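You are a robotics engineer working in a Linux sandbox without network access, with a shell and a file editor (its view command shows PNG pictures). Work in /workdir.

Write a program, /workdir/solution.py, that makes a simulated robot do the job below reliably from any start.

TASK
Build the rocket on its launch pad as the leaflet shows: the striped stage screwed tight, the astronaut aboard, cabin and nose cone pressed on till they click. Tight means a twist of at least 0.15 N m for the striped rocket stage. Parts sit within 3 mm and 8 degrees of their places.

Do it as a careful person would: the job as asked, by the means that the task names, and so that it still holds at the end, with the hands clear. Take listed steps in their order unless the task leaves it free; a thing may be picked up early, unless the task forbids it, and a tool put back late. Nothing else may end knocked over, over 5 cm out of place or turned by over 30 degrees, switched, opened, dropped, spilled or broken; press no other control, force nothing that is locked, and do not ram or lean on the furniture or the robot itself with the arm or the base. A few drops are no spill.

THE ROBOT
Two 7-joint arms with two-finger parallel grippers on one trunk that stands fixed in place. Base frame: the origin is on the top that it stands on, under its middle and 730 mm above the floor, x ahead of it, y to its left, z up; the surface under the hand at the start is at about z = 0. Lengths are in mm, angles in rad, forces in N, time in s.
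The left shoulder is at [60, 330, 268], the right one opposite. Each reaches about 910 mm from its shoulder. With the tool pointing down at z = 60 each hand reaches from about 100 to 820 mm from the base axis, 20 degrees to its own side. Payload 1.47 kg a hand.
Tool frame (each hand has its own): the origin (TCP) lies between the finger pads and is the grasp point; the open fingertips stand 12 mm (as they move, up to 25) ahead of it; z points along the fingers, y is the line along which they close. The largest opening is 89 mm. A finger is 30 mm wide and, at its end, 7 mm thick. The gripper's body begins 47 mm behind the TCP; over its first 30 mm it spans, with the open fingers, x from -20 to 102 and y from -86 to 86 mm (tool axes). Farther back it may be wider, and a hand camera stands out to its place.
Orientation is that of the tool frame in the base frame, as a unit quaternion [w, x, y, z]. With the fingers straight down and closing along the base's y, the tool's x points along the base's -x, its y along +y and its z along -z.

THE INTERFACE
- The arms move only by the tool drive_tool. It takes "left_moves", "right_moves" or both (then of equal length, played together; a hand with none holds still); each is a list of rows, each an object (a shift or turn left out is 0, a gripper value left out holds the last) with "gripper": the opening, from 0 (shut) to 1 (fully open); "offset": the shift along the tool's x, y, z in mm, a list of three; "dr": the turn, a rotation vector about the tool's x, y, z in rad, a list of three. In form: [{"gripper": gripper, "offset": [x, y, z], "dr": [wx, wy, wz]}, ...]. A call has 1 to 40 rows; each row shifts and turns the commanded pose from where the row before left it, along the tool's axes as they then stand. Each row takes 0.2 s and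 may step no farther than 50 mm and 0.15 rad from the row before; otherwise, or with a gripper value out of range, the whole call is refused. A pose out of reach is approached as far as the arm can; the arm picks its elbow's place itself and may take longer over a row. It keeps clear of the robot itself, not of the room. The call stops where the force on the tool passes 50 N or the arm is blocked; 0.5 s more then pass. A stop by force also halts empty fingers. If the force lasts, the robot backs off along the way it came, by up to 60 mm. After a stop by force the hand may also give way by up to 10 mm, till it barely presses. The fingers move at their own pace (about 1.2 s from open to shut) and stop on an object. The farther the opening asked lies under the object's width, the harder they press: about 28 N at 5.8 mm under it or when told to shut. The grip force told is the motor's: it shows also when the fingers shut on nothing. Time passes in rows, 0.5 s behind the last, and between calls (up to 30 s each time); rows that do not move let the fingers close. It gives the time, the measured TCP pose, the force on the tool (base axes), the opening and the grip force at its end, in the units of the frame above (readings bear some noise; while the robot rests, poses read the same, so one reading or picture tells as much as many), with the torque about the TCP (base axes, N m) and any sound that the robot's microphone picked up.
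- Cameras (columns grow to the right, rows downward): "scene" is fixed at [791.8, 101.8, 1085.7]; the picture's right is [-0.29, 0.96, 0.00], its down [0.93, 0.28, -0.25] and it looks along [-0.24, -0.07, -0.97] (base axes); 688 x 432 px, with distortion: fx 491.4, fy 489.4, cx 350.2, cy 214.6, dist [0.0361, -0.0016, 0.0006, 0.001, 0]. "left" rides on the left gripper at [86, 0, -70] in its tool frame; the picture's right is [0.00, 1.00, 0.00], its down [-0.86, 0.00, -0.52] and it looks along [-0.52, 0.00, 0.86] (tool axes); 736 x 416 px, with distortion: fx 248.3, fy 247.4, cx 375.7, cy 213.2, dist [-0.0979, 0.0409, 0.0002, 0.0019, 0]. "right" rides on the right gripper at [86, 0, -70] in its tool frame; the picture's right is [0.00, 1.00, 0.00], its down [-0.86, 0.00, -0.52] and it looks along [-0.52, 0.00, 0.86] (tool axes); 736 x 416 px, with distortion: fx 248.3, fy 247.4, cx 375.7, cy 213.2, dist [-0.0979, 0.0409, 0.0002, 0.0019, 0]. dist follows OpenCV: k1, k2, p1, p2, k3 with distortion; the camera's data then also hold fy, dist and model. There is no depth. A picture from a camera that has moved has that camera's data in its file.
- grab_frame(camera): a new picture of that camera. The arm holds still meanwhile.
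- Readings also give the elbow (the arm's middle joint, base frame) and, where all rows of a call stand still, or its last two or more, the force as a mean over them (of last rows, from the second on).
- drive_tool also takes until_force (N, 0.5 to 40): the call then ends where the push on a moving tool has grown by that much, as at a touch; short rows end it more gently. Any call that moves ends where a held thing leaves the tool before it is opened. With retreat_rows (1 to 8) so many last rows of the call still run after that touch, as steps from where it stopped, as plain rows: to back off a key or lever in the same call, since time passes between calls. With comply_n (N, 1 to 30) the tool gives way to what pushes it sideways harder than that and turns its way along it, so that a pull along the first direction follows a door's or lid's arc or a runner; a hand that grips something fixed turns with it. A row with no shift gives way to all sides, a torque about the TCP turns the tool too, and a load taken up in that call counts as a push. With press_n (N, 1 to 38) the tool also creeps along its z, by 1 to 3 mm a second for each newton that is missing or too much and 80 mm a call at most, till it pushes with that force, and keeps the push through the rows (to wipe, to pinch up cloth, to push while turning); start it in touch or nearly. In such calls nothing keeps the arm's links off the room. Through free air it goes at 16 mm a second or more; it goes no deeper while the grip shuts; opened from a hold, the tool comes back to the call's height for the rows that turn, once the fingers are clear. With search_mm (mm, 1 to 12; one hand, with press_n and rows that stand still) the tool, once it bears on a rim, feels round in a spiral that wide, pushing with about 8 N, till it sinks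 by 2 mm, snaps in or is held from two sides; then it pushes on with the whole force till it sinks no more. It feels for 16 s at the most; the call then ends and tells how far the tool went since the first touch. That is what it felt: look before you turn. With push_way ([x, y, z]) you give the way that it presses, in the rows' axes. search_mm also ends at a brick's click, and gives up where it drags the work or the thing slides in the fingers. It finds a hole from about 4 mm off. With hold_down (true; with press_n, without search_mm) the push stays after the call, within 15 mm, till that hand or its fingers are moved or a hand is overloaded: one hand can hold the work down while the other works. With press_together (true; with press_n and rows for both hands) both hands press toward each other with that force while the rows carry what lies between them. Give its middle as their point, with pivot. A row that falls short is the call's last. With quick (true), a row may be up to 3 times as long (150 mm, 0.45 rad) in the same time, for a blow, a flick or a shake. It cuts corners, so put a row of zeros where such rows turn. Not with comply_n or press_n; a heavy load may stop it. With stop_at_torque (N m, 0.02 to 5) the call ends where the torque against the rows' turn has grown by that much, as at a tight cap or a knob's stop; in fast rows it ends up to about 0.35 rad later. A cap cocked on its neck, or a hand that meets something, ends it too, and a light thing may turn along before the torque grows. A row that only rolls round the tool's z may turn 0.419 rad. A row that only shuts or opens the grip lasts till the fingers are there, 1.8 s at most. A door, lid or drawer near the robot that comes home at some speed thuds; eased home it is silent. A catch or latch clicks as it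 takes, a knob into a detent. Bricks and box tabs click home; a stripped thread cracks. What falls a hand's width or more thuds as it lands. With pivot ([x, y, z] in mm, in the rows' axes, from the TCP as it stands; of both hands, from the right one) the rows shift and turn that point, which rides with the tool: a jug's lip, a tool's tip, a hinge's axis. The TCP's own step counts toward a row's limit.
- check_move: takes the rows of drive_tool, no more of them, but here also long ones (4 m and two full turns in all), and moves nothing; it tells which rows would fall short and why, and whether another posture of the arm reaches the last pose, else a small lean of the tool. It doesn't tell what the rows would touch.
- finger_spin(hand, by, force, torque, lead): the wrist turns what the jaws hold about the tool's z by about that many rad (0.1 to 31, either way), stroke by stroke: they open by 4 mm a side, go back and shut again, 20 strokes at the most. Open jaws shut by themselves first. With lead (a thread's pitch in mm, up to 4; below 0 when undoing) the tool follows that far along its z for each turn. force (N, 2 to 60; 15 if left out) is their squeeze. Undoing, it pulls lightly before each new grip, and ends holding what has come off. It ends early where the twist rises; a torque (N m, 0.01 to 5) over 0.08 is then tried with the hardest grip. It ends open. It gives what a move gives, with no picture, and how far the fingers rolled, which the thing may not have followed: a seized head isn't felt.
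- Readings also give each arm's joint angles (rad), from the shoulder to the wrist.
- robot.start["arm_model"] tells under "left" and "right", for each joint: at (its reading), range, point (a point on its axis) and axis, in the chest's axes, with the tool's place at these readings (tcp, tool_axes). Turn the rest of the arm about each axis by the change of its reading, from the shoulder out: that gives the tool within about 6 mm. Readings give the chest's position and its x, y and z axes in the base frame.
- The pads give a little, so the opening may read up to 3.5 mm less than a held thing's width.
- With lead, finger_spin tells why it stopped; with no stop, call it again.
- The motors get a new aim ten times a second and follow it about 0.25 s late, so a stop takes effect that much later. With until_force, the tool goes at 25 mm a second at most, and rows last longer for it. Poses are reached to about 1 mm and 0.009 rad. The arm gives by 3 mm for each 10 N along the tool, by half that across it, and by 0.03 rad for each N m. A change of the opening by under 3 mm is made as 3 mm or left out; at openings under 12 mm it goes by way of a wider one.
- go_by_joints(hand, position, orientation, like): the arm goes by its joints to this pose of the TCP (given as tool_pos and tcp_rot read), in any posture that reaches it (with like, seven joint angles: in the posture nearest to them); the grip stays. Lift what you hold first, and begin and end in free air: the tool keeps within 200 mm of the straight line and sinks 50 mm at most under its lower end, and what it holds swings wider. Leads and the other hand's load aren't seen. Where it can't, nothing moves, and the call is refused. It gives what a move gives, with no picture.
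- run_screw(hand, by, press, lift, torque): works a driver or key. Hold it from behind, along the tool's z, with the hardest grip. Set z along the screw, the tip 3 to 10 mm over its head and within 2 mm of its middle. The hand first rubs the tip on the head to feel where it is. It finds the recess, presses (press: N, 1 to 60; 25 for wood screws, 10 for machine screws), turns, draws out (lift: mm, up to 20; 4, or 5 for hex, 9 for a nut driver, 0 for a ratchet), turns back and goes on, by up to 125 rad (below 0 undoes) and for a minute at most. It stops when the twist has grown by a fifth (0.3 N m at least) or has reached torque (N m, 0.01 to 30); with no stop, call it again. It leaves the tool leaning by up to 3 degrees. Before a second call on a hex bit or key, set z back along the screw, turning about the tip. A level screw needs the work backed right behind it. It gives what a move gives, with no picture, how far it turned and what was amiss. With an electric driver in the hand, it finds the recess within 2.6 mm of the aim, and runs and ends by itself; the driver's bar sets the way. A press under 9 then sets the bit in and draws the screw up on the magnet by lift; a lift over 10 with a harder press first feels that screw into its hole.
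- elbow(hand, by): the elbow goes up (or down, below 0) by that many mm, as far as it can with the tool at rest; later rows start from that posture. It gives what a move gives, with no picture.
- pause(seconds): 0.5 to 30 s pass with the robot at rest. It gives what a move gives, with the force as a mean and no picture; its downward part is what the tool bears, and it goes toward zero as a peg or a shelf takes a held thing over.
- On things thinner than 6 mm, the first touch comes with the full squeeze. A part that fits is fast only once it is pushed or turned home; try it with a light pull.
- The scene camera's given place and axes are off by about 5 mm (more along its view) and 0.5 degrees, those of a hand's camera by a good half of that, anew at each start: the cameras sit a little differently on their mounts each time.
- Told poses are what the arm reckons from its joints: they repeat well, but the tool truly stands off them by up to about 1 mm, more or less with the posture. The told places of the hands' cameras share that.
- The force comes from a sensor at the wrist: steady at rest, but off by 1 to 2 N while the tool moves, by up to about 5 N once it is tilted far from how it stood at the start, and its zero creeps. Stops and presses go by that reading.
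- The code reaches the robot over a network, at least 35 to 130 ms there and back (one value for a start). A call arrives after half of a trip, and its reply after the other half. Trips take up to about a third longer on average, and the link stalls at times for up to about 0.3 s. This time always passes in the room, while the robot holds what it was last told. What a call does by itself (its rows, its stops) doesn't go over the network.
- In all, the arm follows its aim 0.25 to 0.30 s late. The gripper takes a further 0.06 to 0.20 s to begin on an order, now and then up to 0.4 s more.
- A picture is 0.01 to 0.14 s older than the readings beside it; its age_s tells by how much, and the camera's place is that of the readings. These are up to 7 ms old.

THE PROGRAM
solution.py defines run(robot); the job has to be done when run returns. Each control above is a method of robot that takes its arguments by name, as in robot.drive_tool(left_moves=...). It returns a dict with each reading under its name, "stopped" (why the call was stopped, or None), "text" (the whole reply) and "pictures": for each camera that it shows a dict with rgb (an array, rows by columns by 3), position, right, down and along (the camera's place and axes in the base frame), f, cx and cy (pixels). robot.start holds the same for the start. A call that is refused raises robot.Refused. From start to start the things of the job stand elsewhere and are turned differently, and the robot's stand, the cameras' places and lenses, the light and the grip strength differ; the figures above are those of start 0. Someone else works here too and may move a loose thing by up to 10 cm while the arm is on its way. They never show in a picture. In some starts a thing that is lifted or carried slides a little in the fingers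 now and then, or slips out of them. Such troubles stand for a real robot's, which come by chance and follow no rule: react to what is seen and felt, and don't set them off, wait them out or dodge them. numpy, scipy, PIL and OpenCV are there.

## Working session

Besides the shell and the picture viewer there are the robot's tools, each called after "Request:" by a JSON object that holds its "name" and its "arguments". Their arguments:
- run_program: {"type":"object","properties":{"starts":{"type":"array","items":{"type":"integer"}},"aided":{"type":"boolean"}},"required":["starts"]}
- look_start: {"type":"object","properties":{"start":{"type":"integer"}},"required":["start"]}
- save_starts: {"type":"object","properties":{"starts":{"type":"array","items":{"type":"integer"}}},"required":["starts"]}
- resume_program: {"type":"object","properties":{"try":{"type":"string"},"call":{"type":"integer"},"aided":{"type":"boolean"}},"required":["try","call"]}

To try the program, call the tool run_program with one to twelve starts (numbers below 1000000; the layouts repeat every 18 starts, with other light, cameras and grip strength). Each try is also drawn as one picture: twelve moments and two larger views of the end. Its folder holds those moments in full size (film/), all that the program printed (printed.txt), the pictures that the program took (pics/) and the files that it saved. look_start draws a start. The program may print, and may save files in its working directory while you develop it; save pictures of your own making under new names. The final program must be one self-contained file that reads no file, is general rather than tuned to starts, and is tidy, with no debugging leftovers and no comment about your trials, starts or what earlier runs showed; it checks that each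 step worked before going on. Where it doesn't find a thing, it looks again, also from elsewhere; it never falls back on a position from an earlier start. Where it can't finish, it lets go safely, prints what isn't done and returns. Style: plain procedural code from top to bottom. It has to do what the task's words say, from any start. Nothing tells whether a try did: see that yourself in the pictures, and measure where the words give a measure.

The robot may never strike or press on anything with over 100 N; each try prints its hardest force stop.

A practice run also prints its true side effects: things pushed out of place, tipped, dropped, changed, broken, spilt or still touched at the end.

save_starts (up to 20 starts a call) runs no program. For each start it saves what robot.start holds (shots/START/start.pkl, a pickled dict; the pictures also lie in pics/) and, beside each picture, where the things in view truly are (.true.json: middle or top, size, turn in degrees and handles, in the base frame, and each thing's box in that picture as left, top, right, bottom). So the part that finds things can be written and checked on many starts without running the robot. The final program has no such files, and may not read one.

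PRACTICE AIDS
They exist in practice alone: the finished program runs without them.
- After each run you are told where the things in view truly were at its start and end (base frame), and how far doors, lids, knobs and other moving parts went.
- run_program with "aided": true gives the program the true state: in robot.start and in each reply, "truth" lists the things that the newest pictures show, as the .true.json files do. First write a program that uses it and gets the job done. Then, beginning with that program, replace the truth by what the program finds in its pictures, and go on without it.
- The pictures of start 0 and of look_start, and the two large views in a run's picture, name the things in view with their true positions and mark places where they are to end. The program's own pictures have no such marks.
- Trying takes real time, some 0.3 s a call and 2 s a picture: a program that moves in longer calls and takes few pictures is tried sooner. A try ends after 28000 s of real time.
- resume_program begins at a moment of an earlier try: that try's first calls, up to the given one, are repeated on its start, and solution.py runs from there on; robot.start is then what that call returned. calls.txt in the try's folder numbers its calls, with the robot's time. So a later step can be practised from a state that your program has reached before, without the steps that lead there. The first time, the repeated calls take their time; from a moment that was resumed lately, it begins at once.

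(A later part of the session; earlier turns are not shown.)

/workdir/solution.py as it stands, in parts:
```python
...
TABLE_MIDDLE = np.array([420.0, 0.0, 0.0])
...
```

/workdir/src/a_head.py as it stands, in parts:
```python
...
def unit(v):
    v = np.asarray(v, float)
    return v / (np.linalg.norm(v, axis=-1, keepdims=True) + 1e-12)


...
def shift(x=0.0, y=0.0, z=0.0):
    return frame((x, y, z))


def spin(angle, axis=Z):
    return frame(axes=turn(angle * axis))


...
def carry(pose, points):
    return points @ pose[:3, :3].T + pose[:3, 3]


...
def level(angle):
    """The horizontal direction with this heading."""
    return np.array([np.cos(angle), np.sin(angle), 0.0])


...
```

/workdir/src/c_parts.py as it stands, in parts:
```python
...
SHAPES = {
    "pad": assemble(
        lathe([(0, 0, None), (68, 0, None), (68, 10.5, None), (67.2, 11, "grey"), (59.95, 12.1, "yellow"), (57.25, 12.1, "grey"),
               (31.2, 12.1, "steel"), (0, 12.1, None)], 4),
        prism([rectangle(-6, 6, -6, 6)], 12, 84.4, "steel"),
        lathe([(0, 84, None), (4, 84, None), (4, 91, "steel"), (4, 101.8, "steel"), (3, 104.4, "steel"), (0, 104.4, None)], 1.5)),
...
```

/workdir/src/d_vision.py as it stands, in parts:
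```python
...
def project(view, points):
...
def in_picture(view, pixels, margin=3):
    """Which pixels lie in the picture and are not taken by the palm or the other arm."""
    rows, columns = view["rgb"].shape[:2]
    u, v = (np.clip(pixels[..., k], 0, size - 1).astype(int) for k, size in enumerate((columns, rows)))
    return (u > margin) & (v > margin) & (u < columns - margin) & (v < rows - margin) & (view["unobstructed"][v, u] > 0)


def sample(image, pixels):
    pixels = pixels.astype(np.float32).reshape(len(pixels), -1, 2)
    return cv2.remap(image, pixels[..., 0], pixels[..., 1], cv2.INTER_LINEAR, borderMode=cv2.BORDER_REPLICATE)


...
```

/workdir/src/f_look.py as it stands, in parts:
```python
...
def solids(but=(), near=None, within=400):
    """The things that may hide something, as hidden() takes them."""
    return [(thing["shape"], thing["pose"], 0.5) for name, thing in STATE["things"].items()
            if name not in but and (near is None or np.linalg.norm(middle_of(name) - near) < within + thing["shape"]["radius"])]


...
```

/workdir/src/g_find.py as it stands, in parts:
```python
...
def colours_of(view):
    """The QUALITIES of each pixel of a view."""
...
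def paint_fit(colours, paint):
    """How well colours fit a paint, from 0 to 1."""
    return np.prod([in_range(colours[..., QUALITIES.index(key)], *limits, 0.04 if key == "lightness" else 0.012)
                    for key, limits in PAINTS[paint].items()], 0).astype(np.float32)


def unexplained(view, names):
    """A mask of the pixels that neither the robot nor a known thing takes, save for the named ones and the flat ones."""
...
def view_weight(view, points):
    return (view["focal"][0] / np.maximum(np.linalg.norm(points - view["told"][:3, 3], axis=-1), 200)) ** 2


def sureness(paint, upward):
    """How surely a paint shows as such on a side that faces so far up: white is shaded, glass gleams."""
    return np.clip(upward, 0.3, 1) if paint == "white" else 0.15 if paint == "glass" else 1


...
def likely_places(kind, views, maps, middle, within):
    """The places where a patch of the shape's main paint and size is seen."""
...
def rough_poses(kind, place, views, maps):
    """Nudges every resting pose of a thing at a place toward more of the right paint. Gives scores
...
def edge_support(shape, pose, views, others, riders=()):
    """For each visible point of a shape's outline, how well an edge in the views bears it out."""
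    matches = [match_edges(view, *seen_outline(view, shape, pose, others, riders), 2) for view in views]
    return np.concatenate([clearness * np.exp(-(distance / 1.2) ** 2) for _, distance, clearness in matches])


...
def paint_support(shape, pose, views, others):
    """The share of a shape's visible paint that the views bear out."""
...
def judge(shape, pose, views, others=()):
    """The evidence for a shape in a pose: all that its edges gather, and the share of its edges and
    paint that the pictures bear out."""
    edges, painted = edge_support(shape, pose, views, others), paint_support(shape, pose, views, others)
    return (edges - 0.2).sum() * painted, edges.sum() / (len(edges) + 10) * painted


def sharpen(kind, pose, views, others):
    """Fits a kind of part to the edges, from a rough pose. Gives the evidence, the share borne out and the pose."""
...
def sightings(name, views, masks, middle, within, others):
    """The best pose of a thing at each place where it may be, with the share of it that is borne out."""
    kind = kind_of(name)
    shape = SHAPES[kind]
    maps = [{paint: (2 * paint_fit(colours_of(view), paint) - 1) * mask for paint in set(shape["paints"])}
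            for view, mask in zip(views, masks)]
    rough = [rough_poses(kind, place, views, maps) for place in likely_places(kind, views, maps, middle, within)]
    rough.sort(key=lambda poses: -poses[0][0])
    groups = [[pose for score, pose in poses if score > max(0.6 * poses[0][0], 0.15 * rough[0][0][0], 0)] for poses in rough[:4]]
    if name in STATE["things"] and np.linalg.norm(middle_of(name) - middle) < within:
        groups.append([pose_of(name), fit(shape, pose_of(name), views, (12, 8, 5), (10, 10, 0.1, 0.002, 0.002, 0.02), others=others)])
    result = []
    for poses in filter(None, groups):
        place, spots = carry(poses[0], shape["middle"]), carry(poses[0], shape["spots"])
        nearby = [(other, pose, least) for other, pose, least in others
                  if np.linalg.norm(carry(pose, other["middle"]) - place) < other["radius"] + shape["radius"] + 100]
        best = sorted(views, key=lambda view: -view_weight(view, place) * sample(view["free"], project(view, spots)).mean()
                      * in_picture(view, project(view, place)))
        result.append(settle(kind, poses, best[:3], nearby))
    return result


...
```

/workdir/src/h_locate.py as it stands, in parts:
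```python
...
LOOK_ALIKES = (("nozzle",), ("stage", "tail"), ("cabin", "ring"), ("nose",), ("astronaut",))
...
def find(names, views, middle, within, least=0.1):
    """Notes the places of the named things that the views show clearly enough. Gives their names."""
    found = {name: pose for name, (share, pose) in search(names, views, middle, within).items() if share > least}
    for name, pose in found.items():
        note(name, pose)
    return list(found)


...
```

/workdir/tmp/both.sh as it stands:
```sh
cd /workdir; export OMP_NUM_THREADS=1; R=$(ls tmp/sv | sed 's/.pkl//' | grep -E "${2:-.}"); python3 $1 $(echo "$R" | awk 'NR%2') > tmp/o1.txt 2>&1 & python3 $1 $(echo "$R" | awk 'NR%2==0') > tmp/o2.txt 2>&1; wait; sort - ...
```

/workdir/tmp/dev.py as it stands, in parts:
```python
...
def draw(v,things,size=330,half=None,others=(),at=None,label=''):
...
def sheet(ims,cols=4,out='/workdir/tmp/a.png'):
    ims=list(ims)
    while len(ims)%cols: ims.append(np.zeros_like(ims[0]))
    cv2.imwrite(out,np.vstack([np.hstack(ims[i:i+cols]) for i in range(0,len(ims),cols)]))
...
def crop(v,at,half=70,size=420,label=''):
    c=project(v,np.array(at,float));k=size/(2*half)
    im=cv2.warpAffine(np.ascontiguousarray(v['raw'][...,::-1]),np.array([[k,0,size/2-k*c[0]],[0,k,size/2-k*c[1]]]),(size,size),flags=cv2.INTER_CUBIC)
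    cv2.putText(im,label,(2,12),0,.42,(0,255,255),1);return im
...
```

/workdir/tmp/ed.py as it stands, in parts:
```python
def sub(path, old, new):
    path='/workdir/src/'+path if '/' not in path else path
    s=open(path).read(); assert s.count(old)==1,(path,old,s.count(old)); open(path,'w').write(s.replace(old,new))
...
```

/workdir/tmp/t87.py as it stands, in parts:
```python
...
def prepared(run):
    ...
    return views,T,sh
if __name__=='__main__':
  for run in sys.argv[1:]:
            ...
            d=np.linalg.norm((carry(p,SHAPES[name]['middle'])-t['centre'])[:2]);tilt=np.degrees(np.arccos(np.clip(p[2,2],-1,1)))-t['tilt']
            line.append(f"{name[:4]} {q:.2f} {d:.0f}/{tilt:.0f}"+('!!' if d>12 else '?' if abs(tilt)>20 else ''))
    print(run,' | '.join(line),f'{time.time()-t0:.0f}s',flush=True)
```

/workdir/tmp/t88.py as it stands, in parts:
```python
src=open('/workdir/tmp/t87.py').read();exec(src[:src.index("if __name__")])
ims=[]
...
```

```bash
cd /workdir; cat src/j_build.py src/m_main.py
```

```text
# ------------------------------------------------------------------------------------ building

# For each kind of part: the part that guides it, its seat in that part's frame, and how far over the
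# seat it enters, is held from all sides, and is in.
SEATS = {
    "nozzle": ("pad", shift(z=12), 92, 62, 27),
    "tail": ("pad", shift(z=36), 68, 42, 2.5),
    "fin": ("tail", shift(13.45, 0, -17), 39, 33, 2.5),
    "ring": ("pad", shift(z=80), 24, 0, 2.5),
    "stage": ("pad", shift(z=90), 14, 0, 8.5),
    "cabin": ("stage", shift(z=50), 7, 0, 3.5),
    "astronaut": ("cabin", shift(z=12), 28, 0, 3.3),
    "nose": ("cabin", shift(z=32.7), 26, 0, 3.8),
}
NOZZLE_DROP = 25
OFFSETS = np.array(list(itertools.product(np.arange(-3, 3.1, 0.2), repeat=2)))
TIGHT = 0.21
THREAD_PITCH = 1.25
WRIST_SWING = 2.6


def seats_of(name):
    """The poses in which a part would be in its place."""
    base, seat, *_ = SEATS[kind_of(name)]
    seats = [pose_of(base) @ spin(angle) @ seat for angle in turns_of("tail" if name in FINS else name)]
    return [seat for seat in seats if name not in FINS
            or all(np.linalg.norm((seat - pose_of(other))[:3, 3]) > 8 for other in FINS if other in STATE["rocket"])]


def nearest_seat(name):
    return min(seats_of(name), key=lambda seat: np.linalg.norm((seat - pose_of(name))[:3]))


def height_over(seat, name, view):
    """How high a view shows a part over its seat; infinite if it does not show it there at all."""
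    shape, others = SHAPES[kind_of(name)], solids([name], seat[:3, 3], 150)
    poses = [seat, scan(shape, seat, [view], np.array([shift(z=height) for height in np.arange(0, 16, 0.5)]), others)]
    poses = [fit(shape, pose, [view], (2.5, 1.5), (0.5, 0.5, 1.5, 0.01, 0.01, 0.02), others=others) for pose in poses]
    shares = [edge_share(shape, pose, [view], others) for pose in poses]
    print('   over seat', np.array(shares), np.array([(pose - seat)[2, 3] for pose in poses]))  # DEV
    return ((poses[1] if shares[1] > shares[0] + 0.02 else poses[0]) - seat)[2, 3] if max(shares) > 0.2 else np.inf


def sight_on_rocket(name, hand):
    """Looks where the rocket is and how high over its seat a part stands. Gives that height."""
    view = snap(hand)
    if not track_rocket([view], but=name):
        return np.inf
    height = height_over(nearest_seat(name), name, view)
    note(name, shift(z=min(height, 20)) @ nearest_seat(name))
    return height


def take_as_seated(name):
    """Counts a part to the rocket if it was seen in its place. Tells whether it was."""
    pose, seat = pose_of(name), nearest_seat(name)
    miss = (pose - seat)[:3, 3]
    show('seat check', pose, seat)  # DEV
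    proud = {"stage": 8.5, "cabin": 3.5, "nose": 3.8}.get(name, 2.2)
    seated = np.linalg.norm(miss[:2]) < 2.5 and -2.5 < miss[2] < proud and angle_between(pose[:3, 2], Z) < 0.12
    if seated:
        note(name, shift(z=miss[2] * (name == "stage")) @ seat)
        STATE["rocket"].append(name)
    return seated


def bring(hand, name):
    """Carries the held part over its seat and measures both there. Gives the tool's pose at the seat."""
    thing = STATE["things"][name]
    base, _, entry, *_ = SEATS[thing["kind"]]
    for _ in range(4):
        k = visit(hand, [shift(z=entry + 14) @ seat @ inverse(thing["in hand"]) for seat in seats_of(name)], 3)
        if k is None:
            raise Trouble(f"the {hand} hand can't bring the {name} to the rocket")
        view = look_in_hand(hand)
        before = pose_of("pad")  # DEV
        if not track_rocket([view]):
            find_rocket()
            continue
        show('pad moved', pose_of("pad"), before); b4 = pose_of(base)  # DEV
        others = solids([base], middle_of(base), 150)
        guide = fit(SHAPES[base], pose_of(base), [view], (2.5, 1.5), (1, 1, 0.1, 0.001, 0.001, 0.01), others=others)
        show('guide ' + base, guide, b4)  # DEV
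        goal = guide @ inverse(pose_of(base)) @ seats_of(name)[k] @ inverse(thing["in hand"])
        if np.linalg.norm((shift(z=entry + 14) @ goal - STATE["aim"][hand])[:3, 3]) < 6:
            return goal
    raise Trouble(f"the {name} did not come to rest over its place")


def likeliest_offset(misses, doubt):
    """Where to try next, beside the goal: near it, but away from the offsets that missed."""
    chance = (1 + (OFFSETS ** 2).sum(1) / doubt ** 2) ** -2
    for miss in misses:
        chance *= 1 - 0.85 * np.exp(-((OFFSETS - miss) ** 2).sum(1) / 0.3)
    return OFFSETS[chance.argmax()]


def lower(hand, height, pace, force):
    """Moves the tool down to a height, or till it touches with a force. Tells whether it touched."""
    return bool(drive(hand, shift(z=height - STATE["aim"][hand][2, 3]) @ STATE["aim"][hand], pace, until_force=force)["stopped"])


def insert(hand, name, goal, doubt):
    """Lowers the held part to its seat. Where it lands on a rim, it lifts it and tries beside that
    point. Tells whether the part is in."""
    _, _, entry, guided, inside = SEATS[kind_of(name)]
    end = goal[2, 3] + (NOZZLE_DROP if name == "nozzle" else -2)
    drive(hand, shift(z=entry + 5) @ goal, 6)
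    tare(hand)
    lowest, misses, force = np.inf, [], 4
    while len(misses) < 5 * doubt:
        if not lower(hand, max(end, STATE["aim"][hand][2, 3] - 8), 1.3, force):
            lower(hand, end, 2.2, 4)
        *aside, left = (told_pose(hand) - goal)[:3, 3]
        print('   left', round(left, 1), np.array(aside), felt(hand))  # DEV
        if left < inside:
            return True
        if left < lowest - 1.5:
            lowest, misses, force = left, [], 8
        elif left < guided:
            break
        else:
            misses.append(aside)
            twist = (0, 0.04, -0.04, 0, 0.08, -0.08)[len(misses) % 6] * (name == "tail")
            drive(hand, shift(*likeliest_offset(misses, doubt), left + 3) @ goal @ spin(twist), 6)
            force = 4
    drive(hand, shift(z=goal[2, 3] + entry + 14 - STATE["aim"][hand][2, 3]) @ STATE["aim"][hand], 3)
    return False


def fetch(name, attempt):
    """Takes a part in the grasp that it is put on with, after standing it up where that is needed.
    Gives the hand, or None if the part is in its place already."""
    seats = [shift(z=NOZZLE_DROP * (name == "nozzle")) @ seat for seat in seats_of(name)]
    for _ in range(5):
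        (hand, views), cost = locate(name, attempt), np.inf
        if take_as_seated(name):
            return None
        if pose_of(name)[2, 2] > 0.4:
            hand, cost, plan = choose_hand(hand, lambda hand: plan_mounting(hand, name, seats), 7)
        if np.isfinite(cost) and (name in FINS or cost < 25 or cost < plan_turning(hand, name)[0] + 12):
            pick_up(hand, name, views, *plan)
            return hand
        if name not in FINS:
            rearrange(nearest_hands(middle_of(name))[0], name, views)
            continue
        hand, cost, plan = choose_hand(hand, lambda hand: plan_edge_grasp(hand, name), 20)
        if np.isfinite(cost):
            pick_up(hand, name, views, *plan)
            return hand_over(hand, name)
        drag_clear(name)
    raise Trouble(f"the {name} did not come to stand")


def put_on(name, attempt):
    """Fetches a part and puts it on the rocket."""
    hand = fetch(name, attempt)
    if hand is None:
        return
    STATE["clicks"] = 0
    if not any(insert(hand, name, bring(hand, name), doubt) for doubt in (1.0, 1.3, 1.8, 3.0)):
        raise Trouble(f"the {name} does not go in")
    if felt(hand)[2] > 1.5:
        bear_down(hand, 0, 1)
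    back_off(hand)
    if sight_on_rocket(name, hand) > 10 or not take_as_seated(name):
        raise Trouble(f"the {name} is not seen in its place")


def come_over(name, attempt, tool, gap):
    """Takes a hand to where it will grip or press a part of the rocket, given as the tool's pose
    on that part. Gives the hand and that pose, as a last look has it."""
    hand = nearest_hands(middle_of(name))[attempt % 3 == 2]
    park(other_hand(hand))
    for _ in range(3):
        tools = [spin(angle) @ tool for angle in turns_of(name)]
        k = visit(hand, [shift(z=APPROACH) @ pose_of(name) @ choice for choice in tools], 5)
        if k is None:
            break
        if track_rocket([snap(hand)]):
            set_gap(hand, gap)
            return hand, pose_of(name) @ tools[k]
        find_rocket()
    raise Trouble(f"the {hand} hand can't get at the {name}")


def wrist_roll(hand):
    """How far the wrist has rolled about the tool's z."""
    return joint_angles(hand)[6] * roll_sense(hand)


def screw_on(hand, angle, **options):
    """Turns the tool to the right, following the thread. Tells whether it was stopped."""
    goal = STATE["aim"][hand] @ spin(angle) @ shift(z=THREAD_PITCH * angle / (2 * np.pi))
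    return bool(drive(hand, goal, twist=0.1, **options)["stopped"])


def run_down(hand):
    """Turns the gripped stage till it resists or the wrist's swing is used up. Tells whether it resists."""
    for angle in [(WRIST_SWING - wrist_roll(hand)) / 4] * 4:
        bear_down(hand, 14, 2)
        stopped = angle > 0 and screw_on(hand, angle, stop_at_torque=0.09)
        print('   roll', round(wrist_roll(hand), 2), stopped, felt(hand), told_pose(hand)[:3, 3])  # DEV
        if stopped:
            return True
    return False


def tighten(hand):
    """Turns the gripped stage in small steps while it resists. Gives the torque that it came to."""
    bear_down(hand, 20)
    torques = [0.0] * 4
    while len(torques) < 30 and wrist_roll(hand) < WRIST_SWING + 0.3:
        screw_on(hand, 0.025)
        torques.append(felt(hand)[5])
        print('   tighten', round(wrist_roll(hand), 2), felt(hand), told_pose(hand)[:3, 3])  # DEV
        if np.median(torques[-5:]) >= TIGHT or len(torques) > 12 and np.median(torques[-7:]) < 0.06:
            break
    return np.median(torques[-5:])


def screw_tight(name, attempt):
    """Turns the stage down the stud, stroke by stroke, till it resists with the torque TIGHT."""
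    hand, goal = come_over(name, attempt, grasp_pose(name, 0), 64)
    drive(hand, goal, 10, until_force=6)
    twist = 0.0
    for _ in range(8):
        for _ in range(2):
            drive(hand, STATE["aim"][hand] @ spin(max(-WRIST_SWING - wrist_roll(hand), -3)), twist=0.4)
        if sight_on_rocket(name, hand) > 10:
            raise Trouble("the stage is not seen on its stud")
        STATE["aim"][hand] = tool = told_pose(hand)
        show('stage from tool', pose_of(name), STATE["aim"][hand])  # DEV
        drive(hand, frame((pose_of(name) @ grasp_pose(name, 0))[:3, 3], swing(tool[:3, 2], -Z) @ tool[:3, :3]), 3)
        tare(hand)
        if abs(set_gap(hand, 0) - GRIPS[name][0]) > 3:
            raise Trouble("the fingers missed the stage")
        if twist > 0.1 or run_down(hand):
            twist = tighten(hand)
        bear_down(hand, 0, 1)
        set_gap(hand, 64)
        if twist >= TIGHT:
            break
    drive(hand, shift(z=APPROACH) @ STATE["aim"][hand], 15)
    if sight_on_rocket(name, hand) > 2.5 or twist < TIGHT:
        raise Trouble("the stage is not tight on its seat")
    note(name, nearest_seat(name))


def press_home(name, attempt):
    """Presses on the cabin's floor or the nose's tip with shut fingertips till it clicks."""
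    if STATE["clicks"]:
        return
    top, aside = {"cabin": (16.7, 0), "nose": (69.4, 3.5)}[name]
    hand, goal = come_over(name, attempt, pointing_down(top * Z, 0) @ shift(0, aside, -finger_reach(0)), 0)
    drive(hand, shift(z=28 if name == "cabin" else 10) @ goal, 10)
    tare(hand)
    drive(hand, shift(z=-5) @ goal, 2.2, until_force=4)
    if abs((told_pose(hand) - goal)[2, 3] - 1) > 3.5:
        raise Trouble(f"the fingers did not land on the {name}")
    for force in (9, 15, 21, 27, 33, 38, 42):
        if not STATE["clicks"]:
            bear_down(hand, force, 2)
            print('   press', force, (told_pose(hand) - goal)[:3, 3], felt(hand))  # DEV
    bear_down(hand, 0, 1)
    drive(hand, shift(z=APPROACH) @ STATE["aim"][hand], 10)
    if not STATE["clicks"]:
        raise Trouble(f"the {name} did not click")


def make_room(name, attempt):
    """Moves loose parts that lie on or against the launch pad to a board."""
    for part in itertools.chain(*LOOK_ALIKES):
        if part in STATE["things"] and np.linalg.norm((middle_of(part) - middle_of(name))[:2]) < 62 + SHAPES[part]["radius"]:
            hand, views = locate(part, attempt)
            rearrange(hand, part, views)


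# ------------------------------------------------------------------------------------- the job

STEPS = [(make_room, "pad"), (put_on, "nozzle"), (put_on, "tail"), *[(put_on, fin) for fin in FINS], (put_on, "ring"),
         (put_on, "stage"), (screw_tight, "stage"), (put_on, "cabin"), (press_home, "cabin"), (put_on, "astronaut"),
         (put_on, "nose"), (press_home, "nose")]


def lay_down(hand):
    """Lowers the held part straight down till it touches."""
    tare(hand)
    lower(hand, 0, 4, 3)


def free_hands():
    """Brings both hands clear and empty after a step that failed."""
    for hand in HANDS:
        for way in (set_down, lay_down):
            try:
                if STATE["held"][hand]:
                    drive(hand, shift(z=50 * (way is set_down)) @ STATE["aim"][hand], 10)
                    way(hand)
            except (Trouble, STATE["robot"].Refused) as trouble:
                print(trouble)
        if STATE["aim"][hand][2, 3] < 280 or STATE["held"][hand]:
            back_off(hand)


def do_step(step, name):
    """Tries a step till it works, five times at the most. Tells whether it did."""
    for attempt in range(5):
        try:
            step(name, attempt)
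            return True
        except (Trouble, STATE["robot"].Refused) as trouble:
            print(f"{step.__name__} {name}: {trouble}")
            free_hands()
    return False


def run(robot):
    begin(robot)
    homes = {hand: shift(z=max(0, 350 - pose[2, 3])) @ pose for hand, pose in STATE["aim"].items()}
    done = 0
    try:
        survey()
        while done < len(STEPS) and do_step(*STEPS[done]):
            done += 1
        for hand in HANDS:
            visit(hand, [homes[hand]])
    except (Trouble, robot.Refused) as trouble:
        print(trouble)
    print("Not done:", ", ".join(f"{step.__name__} {name}" for step, name in STEPS[done:]) or "nothing")
```

```bash
cd /workdir; cat tmp/ed.py; python3 - <<'E'
import re
p='src/g_find.py';s=open(p).read()
old='''    """The evidence for a shape in a pose: all that its edges gather, and the share of its edges and
    paint that the pictures bear out."""
    edges, painted = edge_support(shape, pose, views, others), paint_support(shape, pose, views, others)
    return (edges - 0.2).sum() * painted, edges.sum() / (len(edges) + 10) * painted
'''
new='''    """The evidence for a shape in a pose: all that its edges gather, and the share of its edges and
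    paint that the pictures bear out. Both dwindle if it would reach into the table."""
    edges, sunk = edge_support(shape, pose, views, others), -carry(pose, shape["corners"])[:, 2].min()
    weight = paint_support(shape, pose, views, others) / (1 + (max(sunk - 3, 0) / 6) ** 2)
    return (edges - 0.2).sum() * weight, edges.sum() / (len(edges) + 10) * weight
'''
assert old in s;s=s.replace(old,new)
old='''    rough.sort(key=lambda poses: -poses[0][0])
    groups = [[pose for score, pose in poses if score > max(0.6 * poses[0][0], 0.15 * rough[0][0][0], 0)] for poses in rough[:4]]
'''
new='''    top = max((poses[0][0] for poses in rough), default=0)
    groups = [[pose for k, (score, pose) in enumerate(poses) if score > max(0.6 * poses[0][0], 0.15 * top, 0) or k < 2 and within > 150]
              for poses in rough]
'''
assert old in s;s=s.replace(old,new)
open(p,'w').write(s)
E
time bash tmp/both.sh tmp/t87.py 'start(209|103|250|33|35|47)$'
```

```text
def sub(path, old, new):
    path='/workdir/src/'+path if '/' not in path else path
    s=open(path).read(); assert s.count(old)==1,(path,old,s.count(old)); open(path,'w').write(s.replace(old,new))
def between_marks(path, a, b, new):
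    path='/workdir/src/'+path
    s=open(path).read(); i=s.index(a); j=s.index(b,i) if b else len(s); open(path,'w').write(s[:i]+new+s[j:])
017_start33 nozz 0.66 1/0 | stag 0.54 0/-0 | tail 0.53 1/0 | cabi 0.27 903/-12!! | ring 0.14 897/10!! | nose 0.47 1/-1 | astr 0.40 1/0 35s
017_start35 nozz 0.66 1/0 | stag 0.57 1/1 | tail 0.53 0/1 | cabi 0.08 15/35!! | ring 0.68 1/1 | nose 0.57 1/-0 | astr 0.47 1/1 41s
023_start47 nozz 0.46 2/-5 | stag 0.52 1/1 | tail 0.51 1/0 | cabi 0.45 0/5 | ring 0.67 1/1 | nose 0.63 2/-2 | astr 0.40 1/1 47s
025_start33 nozz 0.65 1/2 | stag 0.59 0/-0 | tail 0.52 1/0 | cabi 0.26 904/-8!! | ring 0.17 895/11!! | nose 0.62 1/0 | astr 0.47 1/0 38s
025_start35 nozz 0.69 0/1 | stag 0.58 1/0 | tail 0.52 0/0 | cabi 0.26 780/-12!! | ring 0.24 775/32!! | nose 0.56 1/-0 | astr 0.46 1/2 36s
038_start209 nozz 0.46 4/121? | stag 0.54 1/0 | tail 0.52 1/0 | cabi 0.37 2/6 | ring 0.65 0/2 | nose 0.57 2/-1 | astr 0.31 1/1 51s
039_start103 nozz 0.53 4/151? | stag 0.41 0/-6 | tail 0.51 1/0 | cabi 0.45 1/4 | ring 0.68 1/1 | nose 0.45 19/-107!! | astr 0.20 573/127!! 33s
039_start250 nozz 0.49 3/150? | stag 0.54 1/1 | tail 0.51 1/0 | cabi 0.38 0/3 | ring 0.62 2/1 | nose 0.49 1/-2 | astr 0.37 0/1 54s
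real	3m28.270s
user	6m17.307s
sys	0m0.995s
```

```bash
cd /workdir; export OMP_NUM_THREADS=1; cat > tmp/t89.py <<'E'
src=open('/workdir/tmp/t87.py').read();exec(src[:src.index("if __name__")])
ims=[]
for a in sys.argv[1:]:
    run,name=a.split(':');views,T,sh=prepared(run);del sh;c=np.array(T[name]['centre']);shape=SHAPES[name]
    masks=[unexplained(v,[name]) for v in views]
    print(a,c,'tilt',T[name]['tilt'])
    for ev,q,p in sightings(name,views,masks,TABLE_MIDDLE,680,solids([name])): print('   ',round(ev,1),round(q,2),carry(p,shape['middle']),round(np.degrees(np.arccos(p[2,2]))),'low',carry(p,shape['corners'])[:,2].min().round(1))
    best=sorted(range(len(views)),key=lambda i:-view_weight(views[i],c)*in_picture(views[i],project(views[i],c)))[:4]
    for i in best: ims.append(crop(views[i],c,45,300,f'{a} {i}'))
sheet(ims,4)
E
python3 tmp/t89.py 025_start33:cabin 025_start35:cabin 039_start103:astronaut 039_start103:nose
```

```text
025_start33:cabin [605. 522.  28.] tilt 24
    94.9 0.26 [ 467.8  -371.94   27.93] 16 low 2.3
    1.6 0.04 [607.82 508.66  20.44] 56 low -10.7
025_start35:cabin [504. 475.  27.] tilt 23
    104.3 0.25 [ 642.4  -292.53   29.32] 11 low 5.1
    7.9 0.06 [507.78 460.9   21.5 ] 57 low -9.4
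039_start103:astronaut [526.  67.  23.] tilt 0
    20.9 0.2 [287.57 587.62  16.79] 127 low -0.7
    48.2 0.2 [526.81  67.14  28.15] 1 low 5.0
    0.0 0.0 [285.24 651.    19.37] 109 low 5.9
    2.1 0.06 [438.4  198.78  29.44] 8 low 5.4
    9.4 0.06 [534.13 173.49  40.06] 98 low 29.7
    1.9 0.05 [210.43 559.93  27.8 ] 56 low 7.7
039_start103:nose [433. 437.  20.] tilt 113
    259.5 0.52 [434.27 437.54  19.81] 112 low -0.0
    0.1 0.0 [ 637.93 -322.15   31.58] 129 low 8.7
```

View /workdir/tmp/a.png

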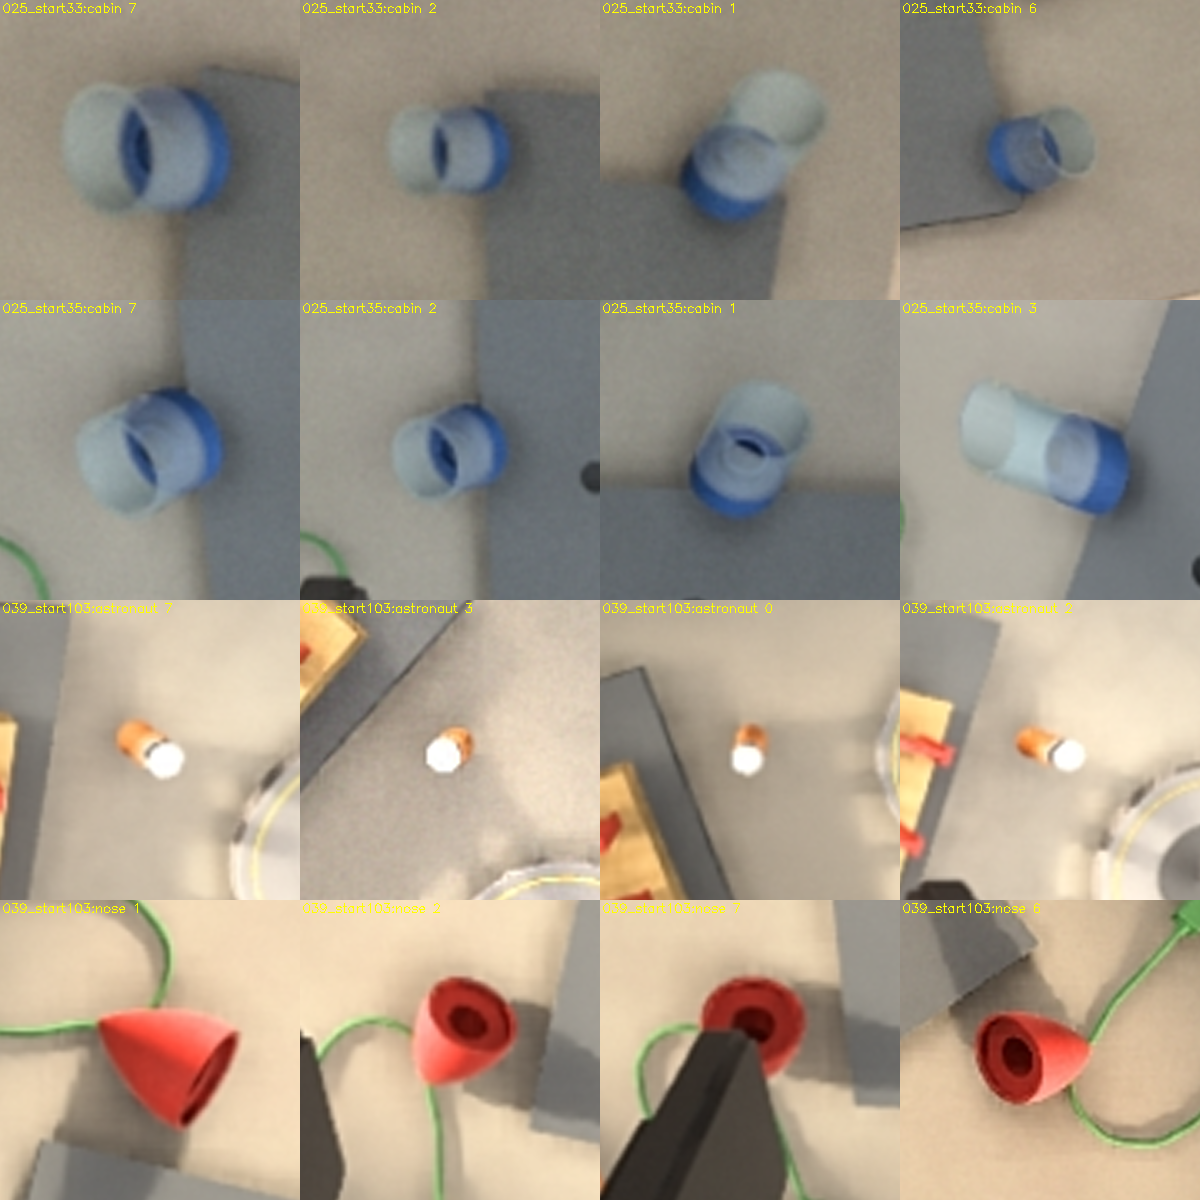

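```bash
cd /workdir; export OMP_NUM_THREADS=1; cat > tmp/t90.py <<'E'
src=open('/workdir/tmp/t87.py').read();exec(src[:src.index("if __name__")])
for a in sys.argv[1:]:
    run,name=a.split(':');views,T,sh=prepared(run);del sh;c=np.array(T[name]['centre']);shape=SHAPES[name]
    for names in LOOK_ALIKES:
        if name in names: break
        find(names,views,TABLE_MIDDLE,680)
    masks=[unexplained(v,[name]) for v in views]
    maps = [{paint: (2 * paint_fit(colours_of(view), paint) - 1) * mask for paint in set(shape["paints"])} for view, mask in zip(views, masks)]
    print(a,c,'tilt',T[name]['tilt'])
    for pl in likely_places(name,views,maps,TABLE_MIDDLE,680):
      if np.linalg.norm((pl-c)[:2])<60:
        print('  place',pl)
        best = sorted(views, key=lambda view: -view_weight(view, c) * sample(view["free"], project(view, c[None])).mean() * in_picture(view, project(view, c)))
        for sc,p in rough_poses(name,pl,views,maps):
            ev,q,p2=sharpen(name,p,best[:3],solids([name],c,200))
            print('     ',round(sc,1),carry(p,shape['middle']),p[:3,2],'->',round(ev),round(q,2),carry(p2,shape['middle']),p2[:3,2])
E
python3 tmp/t90.py 025_start33:cabin 025_start35:cabin > tmp/o1.txt & python3 tmp/t90.py 039_start103:nose; wait; cat tmp/o1.txt
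```

```text
039_start103:nose [433. 437.  20.] tilt 113
  place [448.99 422.25  27.28]
      43.7 [447.88 428.66  41.  ] [ 0.09 -0.11  0.99] -> 51 0.44 [448.57 427.15  48.32] [-0.02 -0.09  1.  ]
      35.1 [440.35 431.32  24.91] [-0.82  0.56 -0.1 ] -> 24 0.12 [436.16 436.1   16.25] [-0.87  0.49 -0.06]
      31.4 [445.77 418.23  19.62] [-0.1  -0.91 -0.41] -> 33 0.23 [444.46 417.34  18.28] [-0.11 -0.92 -0.37]
      28.6 [458.26 430.17  21.02] [ 0.78  0.28 -0.55] -> 17 0.18 [457.43 433.97  18.83] [ 0.78  0.37 -0.5 ]
      28.0 [456.12 435.71  19.97] [ 0.69  0.62 -0.36] -> 17 0.18 [456.47 436.21  19.7 ] [ 0.76  0.57 -0.31]
025_start33:cabin [605. 522.  28.] tilt 24
  place [601.11 505.99  12.59]
      63.4 [603.08 492.71  29.52] [-0.06 -0.93  0.35] -> -71 0.08 [602.99 494.21  26.25] [-0.11 -0.95  0.28]
      62.7 [606.59 492.38  29.86] [ 0.19 -0.9   0.4 ] -> -72 0.08 [607.99 494.88  28.39] [ 0.31 -0.88  0.36]
      59.4 [611.68 493.9   30.59] [ 0.41 -0.78  0.47] -> -48 0.1 [610.75 496.48  30.5 ] [ 0.44 -0.78  0.45]
      56.4 [603.64 503.84  26.38] [-0.07  0.3   0.95] -> -42 0.09 [604.91 503.22  24.94] [-0.06  0.36  0.93]
      55.7 [593.06 498.17  30.99] [-0.67 -0.51  0.54] -> -65 0.08 [594.48 498.45  30.21] [-0.67 -0.55  0.5 ]
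025_start35:cabin [504. 475.  27.] tilt 23
  place [507.17 459.02  12.59]
      53.0 [510.56 445.82  29.59] [ 0.29 -0.88  0.37] -> -74 0.08 [511.25 448.27  29.25] [ 0.25 -0.88  0.4 ]
      50.5 [516.23 448.47  30.5 ] [ 0.59 -0.66  0.46] -> -54 0.1 [516.55 450.5   30.18] [ 0.64 -0.66  0.38]
      47.1 [505.75 456.8   26.8 ] [0.04 0.33 0.94] -> -25 0.11 [506.55 459.3   22.36] [0.06 0.28 0.96]
      38.8 [506.53 457.61  31.06] [-0.29  0.77  0.58] -> 6 0.08 [505.85 459.79  24.13] [-0.21  0.8   0.56]
```

```bash
cd /workdir; cat tmp/t51.py; export OMP_NUM_THREADS=1; cat > tmp/t91.py <<'E'
src=open('/workdir/tmp/t87.py').read();exec(src[:src.index("if __name__")])
def paint_scores(shape, poses, views, maps):
    some = slice(240)
    points = shape["spots"][some] @ poses[:, :3, :3].transpose(0, 2, 1) + poses[:, None, :3, 3]
    normals = shape["normals"][some] @ poses[:, :3, :3].transpose(0, 2, 1)
    total = np.zeros(len(poses))
    for view, images in zip(views, maps):
        pixels = project(view, points)
        areas = np.maximum((normals * unit(view["told"][:3, 3] - points)).sum(2), 0) * view_weight(view, poses[:1, :3, 3])
        for paint, image in images.items():
            own = shape["paints"][some] == paint
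            if own.any():
                total += (np.clip(sample(image, pixels[:, own]), -sureness(paint, normals[:, own, 2]), GL if paint=='glass' else 1) * areas[:, own]).sum(1)
    return total
name='cabin'
for run in sys.argv[1:]:
    views,T,sh=prepared(run);del sh;c=np.array(T[name]['centre']);shape=SHAPES[name];line=[]
    masks=[unexplained(v,[name]) for v in views]
    for GL in (1,.4,.15):
        r=sightings(name,views,masks,c,70,solids([name]))
        ev,q,p=max(r,key=evidence_of)
        d=np.linalg.norm((carry(p,shape['middle'])-c)[:2]);tilt=np.degrees(np.arccos(np.clip(p[2,2],-1,1)))-T[name]['tilt']
        line.append(f"{q:.2f} {d:.0f}/{tilt:.0f}"+('!!' if d>12 else '?' if abs(tilt)>20 else ''))
    print(run,T[name]['tilt'],' | '.join(line),flush=True)
E
time bash tmp/both.sh tmp/t91.py
```

```text
# regression of close searches over all logged runs
exec(open('/workdir/tmp/dev.py').read())
for run in sys.argv[1:]:
    sh=load(run);out=[];t0=time.time()
    for i,v in enumerate(sh[:-2]):
        if v['tag'].startswith('locate') and sh[i+1]['tag']==v['tag'] and sh[i+2]['tag'].startswith('pick_up'):
            name=v['tag'].split(':')[1]
            if name=='pad': continue
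            restore(v)
            if name not in STATE['things']: continue
            kin = [other for group in (*LOOK_ALIKES, (name,) * (name in FINS)) if name in group for other in group if other not in STATE["rocket"]]
            f=search(kin,sh[i:i+2],middle_of(name),130)
            if name not in f: out.append(f'{name}:NONE');continue
            s,P=f[name];note(name,P);measure(name,sh[i:i+2]);t=tru(sh[i+1],name) or tru(v,name);m=middle_of(name)
            e=np.linalg.norm(m-t['centre']);dt=np.degrees(angle_between(pose_of(name)[:3,2],Z))-t['tilt']
            bad=(e>2.5 and name!='nose') or abs(dt)>4
            out.append(f"{name[:3]}:{s:.2f}"+(f"[!{i} e{e:.1f} t{dt:.0f}]" if bad else ''))
    print(run,' '.join(out),round(time.time()-t0),flush=True)
016_start18 0 0.45 0/1 | 0.45 0/1 | 0.45 1/1
016_start19 0 0.46 2/2 | 0.46 1/2 | 0.46 1/2
016_start20 0 0.51 2/5 | 0.52 2/4 | 0.54 2/4
016_start21 18 0.46 1/1 | 0.46 2/-0 | 0.46 2/-0
016_start22 0 0.35 0/1 | 0.36 0/2 | 0.37 0/2
016_start23 0 0.32 2/9 | 0.33 3/10 | 0.30 2/5
016_start24 16 0.42 1/1 | 0.42 1/1 | 0.42 1/1
016_start25 0 0.42 2/1 | 0.42 2/0 | 0.42 2/1
016_start26 0 0.46 1/1 | 0.46 1/1 | 0.46 1/1
017_start27 0 0.30 0/4 | 0.29 1/4 | 0.30 1/4
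017_start28 0 0.38 1/2 | 0.38 1/2 | 0.38 1/2
017_start29 0 0.41 1/3 | 0.41 1/3 | 0.41 1/3
017_start30 17 0.37 1/3 | 0.37 1/3 | 0.37 1/3
017_start31 21 0.36 1/2 | 0.36 1/1 | 0.36 1/3
017_start32 19 0.36 5/-17 | 0.33 5/-13 | 0.34 7/-13
017_start33 24 0.02 10/152? | 0.14 6/-22? | 0.14 5/-21?
017_start34 0 0.39 1/1 | 0.39 1/1 | 0.39 1/1
017_start35 23 0.05 14/34!! | 0.03 8/146? | 0.11 8/-18
018_start19 0 0.45 1/4 | 0.45 2/4 | 0.46 0/4
018_start21 18 0.47 2/-0 | 0.46 1/1 | 0.48 2/0
020_start22 0 0.34 2/6 | 0.35 1/1 | 0.36 0/1
020_start23 0 0.32 1/1 | 0.32 1/2 | 0.32 1/1
022_start24 16 0.45 1/1 | 0.45 1/1 | 0.45 1/1
022_start25 0 0.40 2/1 | 0.41 2/2 | 0.41 2/1
023_start42 16 0.45 1/1 | 0.45 1/1 | 0.45 2/1
023_start44 0 0.43 1/4 | 0.42 1/4 | 0.43 1/7
023_start45 0 0.41 1/5 | 0.41 1/3 | 0.42 1/2
023_start47 0 0.45 0/5 | 0.45 0/4 | 0.45 0/7
024_start26 0 0.48 1/5 | 0.52 1/2 | 0.52 1/2
024_start27 0 0.30 1/6 | 0.30 2/6 | 0.31 0/4
024_start28 0 0.41 1/1 | 0.42 1/1 | 0.42 2/1
024_start29 0 0.45 3/4 | 0.45 3/4 | 0.45 4/3
025_start30 17 0.39 2/4 | 0.39 2/4 | 0.39 2/4
025_start31 21 0.35 1/2 | 0.35 1/2 | 0.36 1/1
025_start32 19 0.42 1/2 | 0.43 1/1 | 0.42 0/2
025_start33 24 0.04 13/33!! | 0.02 4/141? | 0.04 4/150?
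025_start34 0 0.39 0/1 | 0.39 0/1 | 0.39 0/1
025_start35 23 0.04 14/33!! | 0.02 11/146? | 0.02 11/135?
025_start37 0 0.40 2/6 | 0.40 2/6 | 0.40 2/6
025_start65 0 0.41 1/7 | 0.41 0/3 | 0.41 1/7
029_start39 18 0.45 2/-2 | 0.46 2/-2 | 0.48 1/0
032_start36 0 0.46 1/1 | 0.46 1/0 | 0.46 1/0
032_start38 0 0.40 4/3 | 0.43 6/1 | 0.43 8/1
032_start40 0 0.44 0/0 | 0.44 1/0 | 0.45 1/1
032_start41 0 0.39 1/3 | 0.39 1/1 | 0.39 1/1
032_start43 0 0.42 0/3 | 0.42 1/3 | 0.42 0/3
032_start46 0 0.38 2/3 | 0.38 2/2 | 0.38 2/2
038_start209 0 0.37 2/6 | 0.37 2/6 | 0.37 2/7
038_start210 17 0.30 1/5 | 0.30 1/5 | 0.30 1/5
038_start247 21 0.49 1/1 | 0.48 0/-0 | 0.45 1/-1
038_start274 0 0.42 0/0 | 0.41 1/1 | 0.42 1/1
039_start103 21 0.46 1/4 | 0.46 1/4 | 0.46 1/4
039_start229 21 0.44 1/1 | 0.44 1/2 | 0.44 1/1
039_start232 0 0.27 2/2 | 0.27 2/2 | 0.27 2/2
039_start250 0 0.38 0/4 | 0.38 0/3 | 0.38 0/3
039_start266 19 0.34 2/2 | 0.34 2/2 | 0.34 2/2
039_start271 0 0.41 0/5 | 0.41 1/4 | 0.41 1/4
real	5m42.666s
user	10m35.128s
sys	0m4.967s
```

```bash
cd /workdir; export OMP_NUM_THREADS=1; python3 - <<'E'
s=open('tmp/t91.py').read();s=s[:s.index("name='cabin'")]
s+='''
name='cabin';ims=[]
for run in sys.argv[1:]:
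    views,T,sh=prepared(run);del sh;c=np.array(T[name]['centre']);shape=SHAPES[name];GL=.15
    masks=[unexplained(v,[name]) for v in views]
    maps = [{paint: (2 * paint_fit(colours_of(view), paint) - 1) * mask for paint in set(shape["paints"])} for view, mask in zip(views, masks)]
    best = sorted(views, key=lambda view: -view_weight(view, c) * sample(view["free"], project(view, c[None])).mean() * in_picture(view, project(view, c)))
    print(run,c,T[name])
    for pl in likely_places(name,views,maps,c,70):
        print('  place',pl)
        for sc,p in rough_poses(name,pl,views,maps):
            ev,q,p2=sharpen(name,p,best[:3],solids([name],c,200))
            print('     ',round(sc,1),carry(p,shape['middle']),p[:3,2],'->',round(ev),round(q,2),carry(p2,shape['middle']),p2[:3,2])
    r=[]
    for a in np.arange(12)*np.pi/6:
        p=shift(*c)@spin(np.radians(T[name]['tilt']),level(a))@shift(*-shape['middle'])
        r.append(sharpen(name,p,best[:3],solids([name],c,200)))
    ev,q,p2=max(r,key=evidence_of);print('true',round(ev),round(q,2),carry(p2,shape['middle']),p2[:3,2],paint_scores(shape,p2[None],views,maps))
    for v in best[:4]: ims.append(draw(v,[(shape,p2)],300,45))
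    for v in best[:4]:
        i=[k for k,w in enumerate(views) if w is v][0];w=dict(v);w['raw']=np.clip(128+127*np.dstack([maps[i]['blue'],maps[i]['bluish'],maps[i]['bluish']]),0,255).astype(np.uint8);ims.append(crop(w,carry(p2,shape['middle']),45,300))
sheet(ims,4)
'''
open('tmp/t92.py','w').write(s)
E
python3 tmp/t92.py 025_start33 025_start35
```

```text
025_start33 [605. 522.  28.] {'name': 'rocket cabin', 'centre': [605.0, 522.0, 28.0], 'size': [48.0, 48.0, 40.0], 'yaw': -101.0, 'tilt': 24, 'foot_top_z': [-1.0, 57.0]}
  place [605.45 502.88  12.59]
      43.3 [603.49 492.39  30.75] [ 0.02 -0.86  0.51] -> -70 0.08 [603.47 494.17  33.08] [-0.06 -0.86  0.5 ]
      42.5 [608.27 493.73  31.06] [ 0.26 -0.79  0.56] -> -49 0.1 [608.6  496.04  31.3 ] [ 0.35 -0.79  0.5 ]
      41.7 [604.77 501.29  24.98] [ 0.06 -0.22  0.97] -> -41 0.1 [605.17 502.47  22.49] [ 0.   -0.21  0.98]
      37.6 [614.96 495.79  30.71] [ 0.59 -0.63  0.5 ] -> -60 0.09 [614.64 497.33  29.07] [ 0.6  -0.64  0.48]
      34.5 [591.03 497.84  30.86] [-0.66 -0.55  0.51] -> -68 0.08 [590.21 499.25  28.11] [-0.68 -0.59  0.44]
true 104 0.22 [604.79 523.33  27.28] [0.04 0.46 0.89] [19.11]
025_start35 [504. 475.  27.] {'name': 'rocket cabin', 'centre': [504.0, 475.0, 27.0], 'size': [48.0, 48.0, 40.0], 'yaw': 179.0, 'tilt': 23, 'foot_top_z': [-1.0, 56.0]}
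  place [508.37 459.8   12.59]
      36.5 [505.79 445.82  30.59] [ 0.07 -0.88  0.47] -> -67 0.09 [506.94 448.3   28.85] [ 0.06 -0.87  0.49]
      34.8 [512.33 445.93  30.23] [ 0.4  -0.81  0.43] -> -69 0.09 [513.25 448.98  30.09] [ 0.43 -0.8   0.43]
      33.8 [518.65 450.95  30.72] [ 0.71 -0.51  0.49] -> -49 0.11 [518.49 452.1   28.68] [ 0.75 -0.54  0.38]
      33.3 [506.33 455.4   22.23] [ 0.07 -0.07  1.  ] -> -14 0.11 [506.7  458.15  17.14] [0.11 0.06 0.99]
      31.5 [497.6  446.55  31.09] [-0.37 -0.74  0.56] -> -67 0.09 [498.96 447.68  27.84] [-0.33 -0.79  0.51]
true 152 0.27 [502.84 475.72  25.52] [0.01 0.45 0.89] [19.99]
```

View /workdir/tmp/a.png

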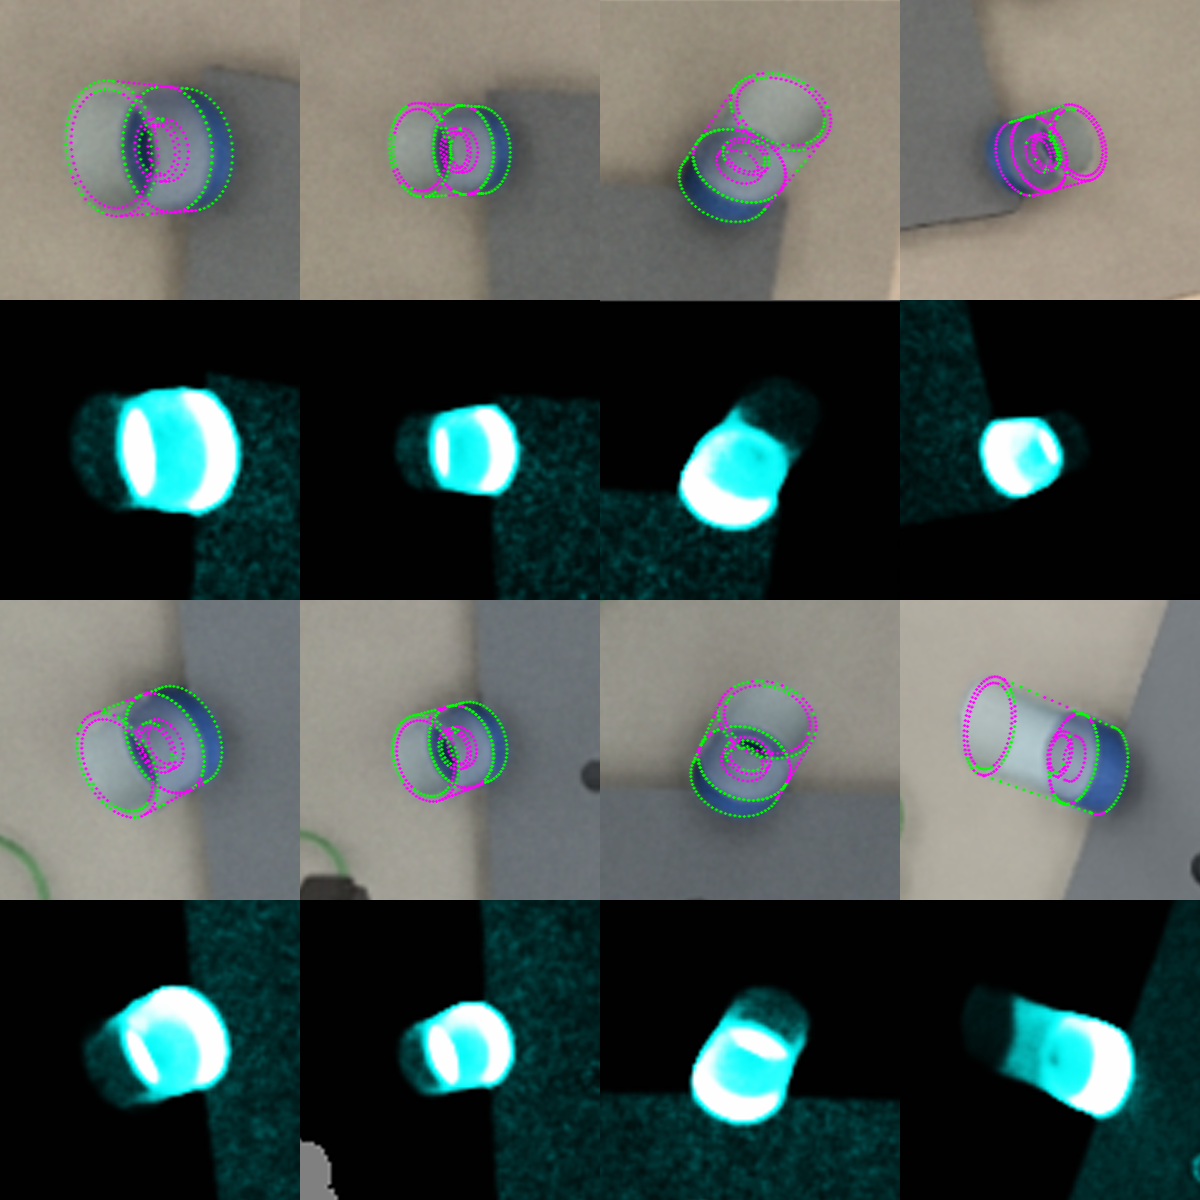

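```bash
cd /workdir; export OMP_NUM_THREADS=1; python3 - <<'E'
exec(open('tmp/ed.py').read())
sub('g_find.py','''    return (edges - 0.2).sum() * weight, edges.sum() / (len(edges) + 10) * weight
''','''    gathered = (edges - 0.2).sum()
    return min(gathered, gathered * weight), edges.sum() / (len(edges) + 10) * weight
''')
E
sed -i 's/for GL in (1,.4,.15)/for GL in (1,.15)/' tmp/t91.py
time bash tmp/both.sh tmp/t91.py 'start(32|33|35)$'
```

```text
017_start32 19 0.35 6/-14 | 0.34 7/-13
017_start33 24 0.02 10/152? | 0.13 5/-20?
017_start35 23 0.05 14/33!! | 0.12 8/-18
025_start32 19 0.42 1/1 | 0.41 1/1
025_start33 24 0.04 13/33!! | 0.01 10/146?
025_start35 23 0.05 14/33!! | 0.02 11/134?
real	0m10.564s
user	0m19.653s
sys	0m0.404s
```

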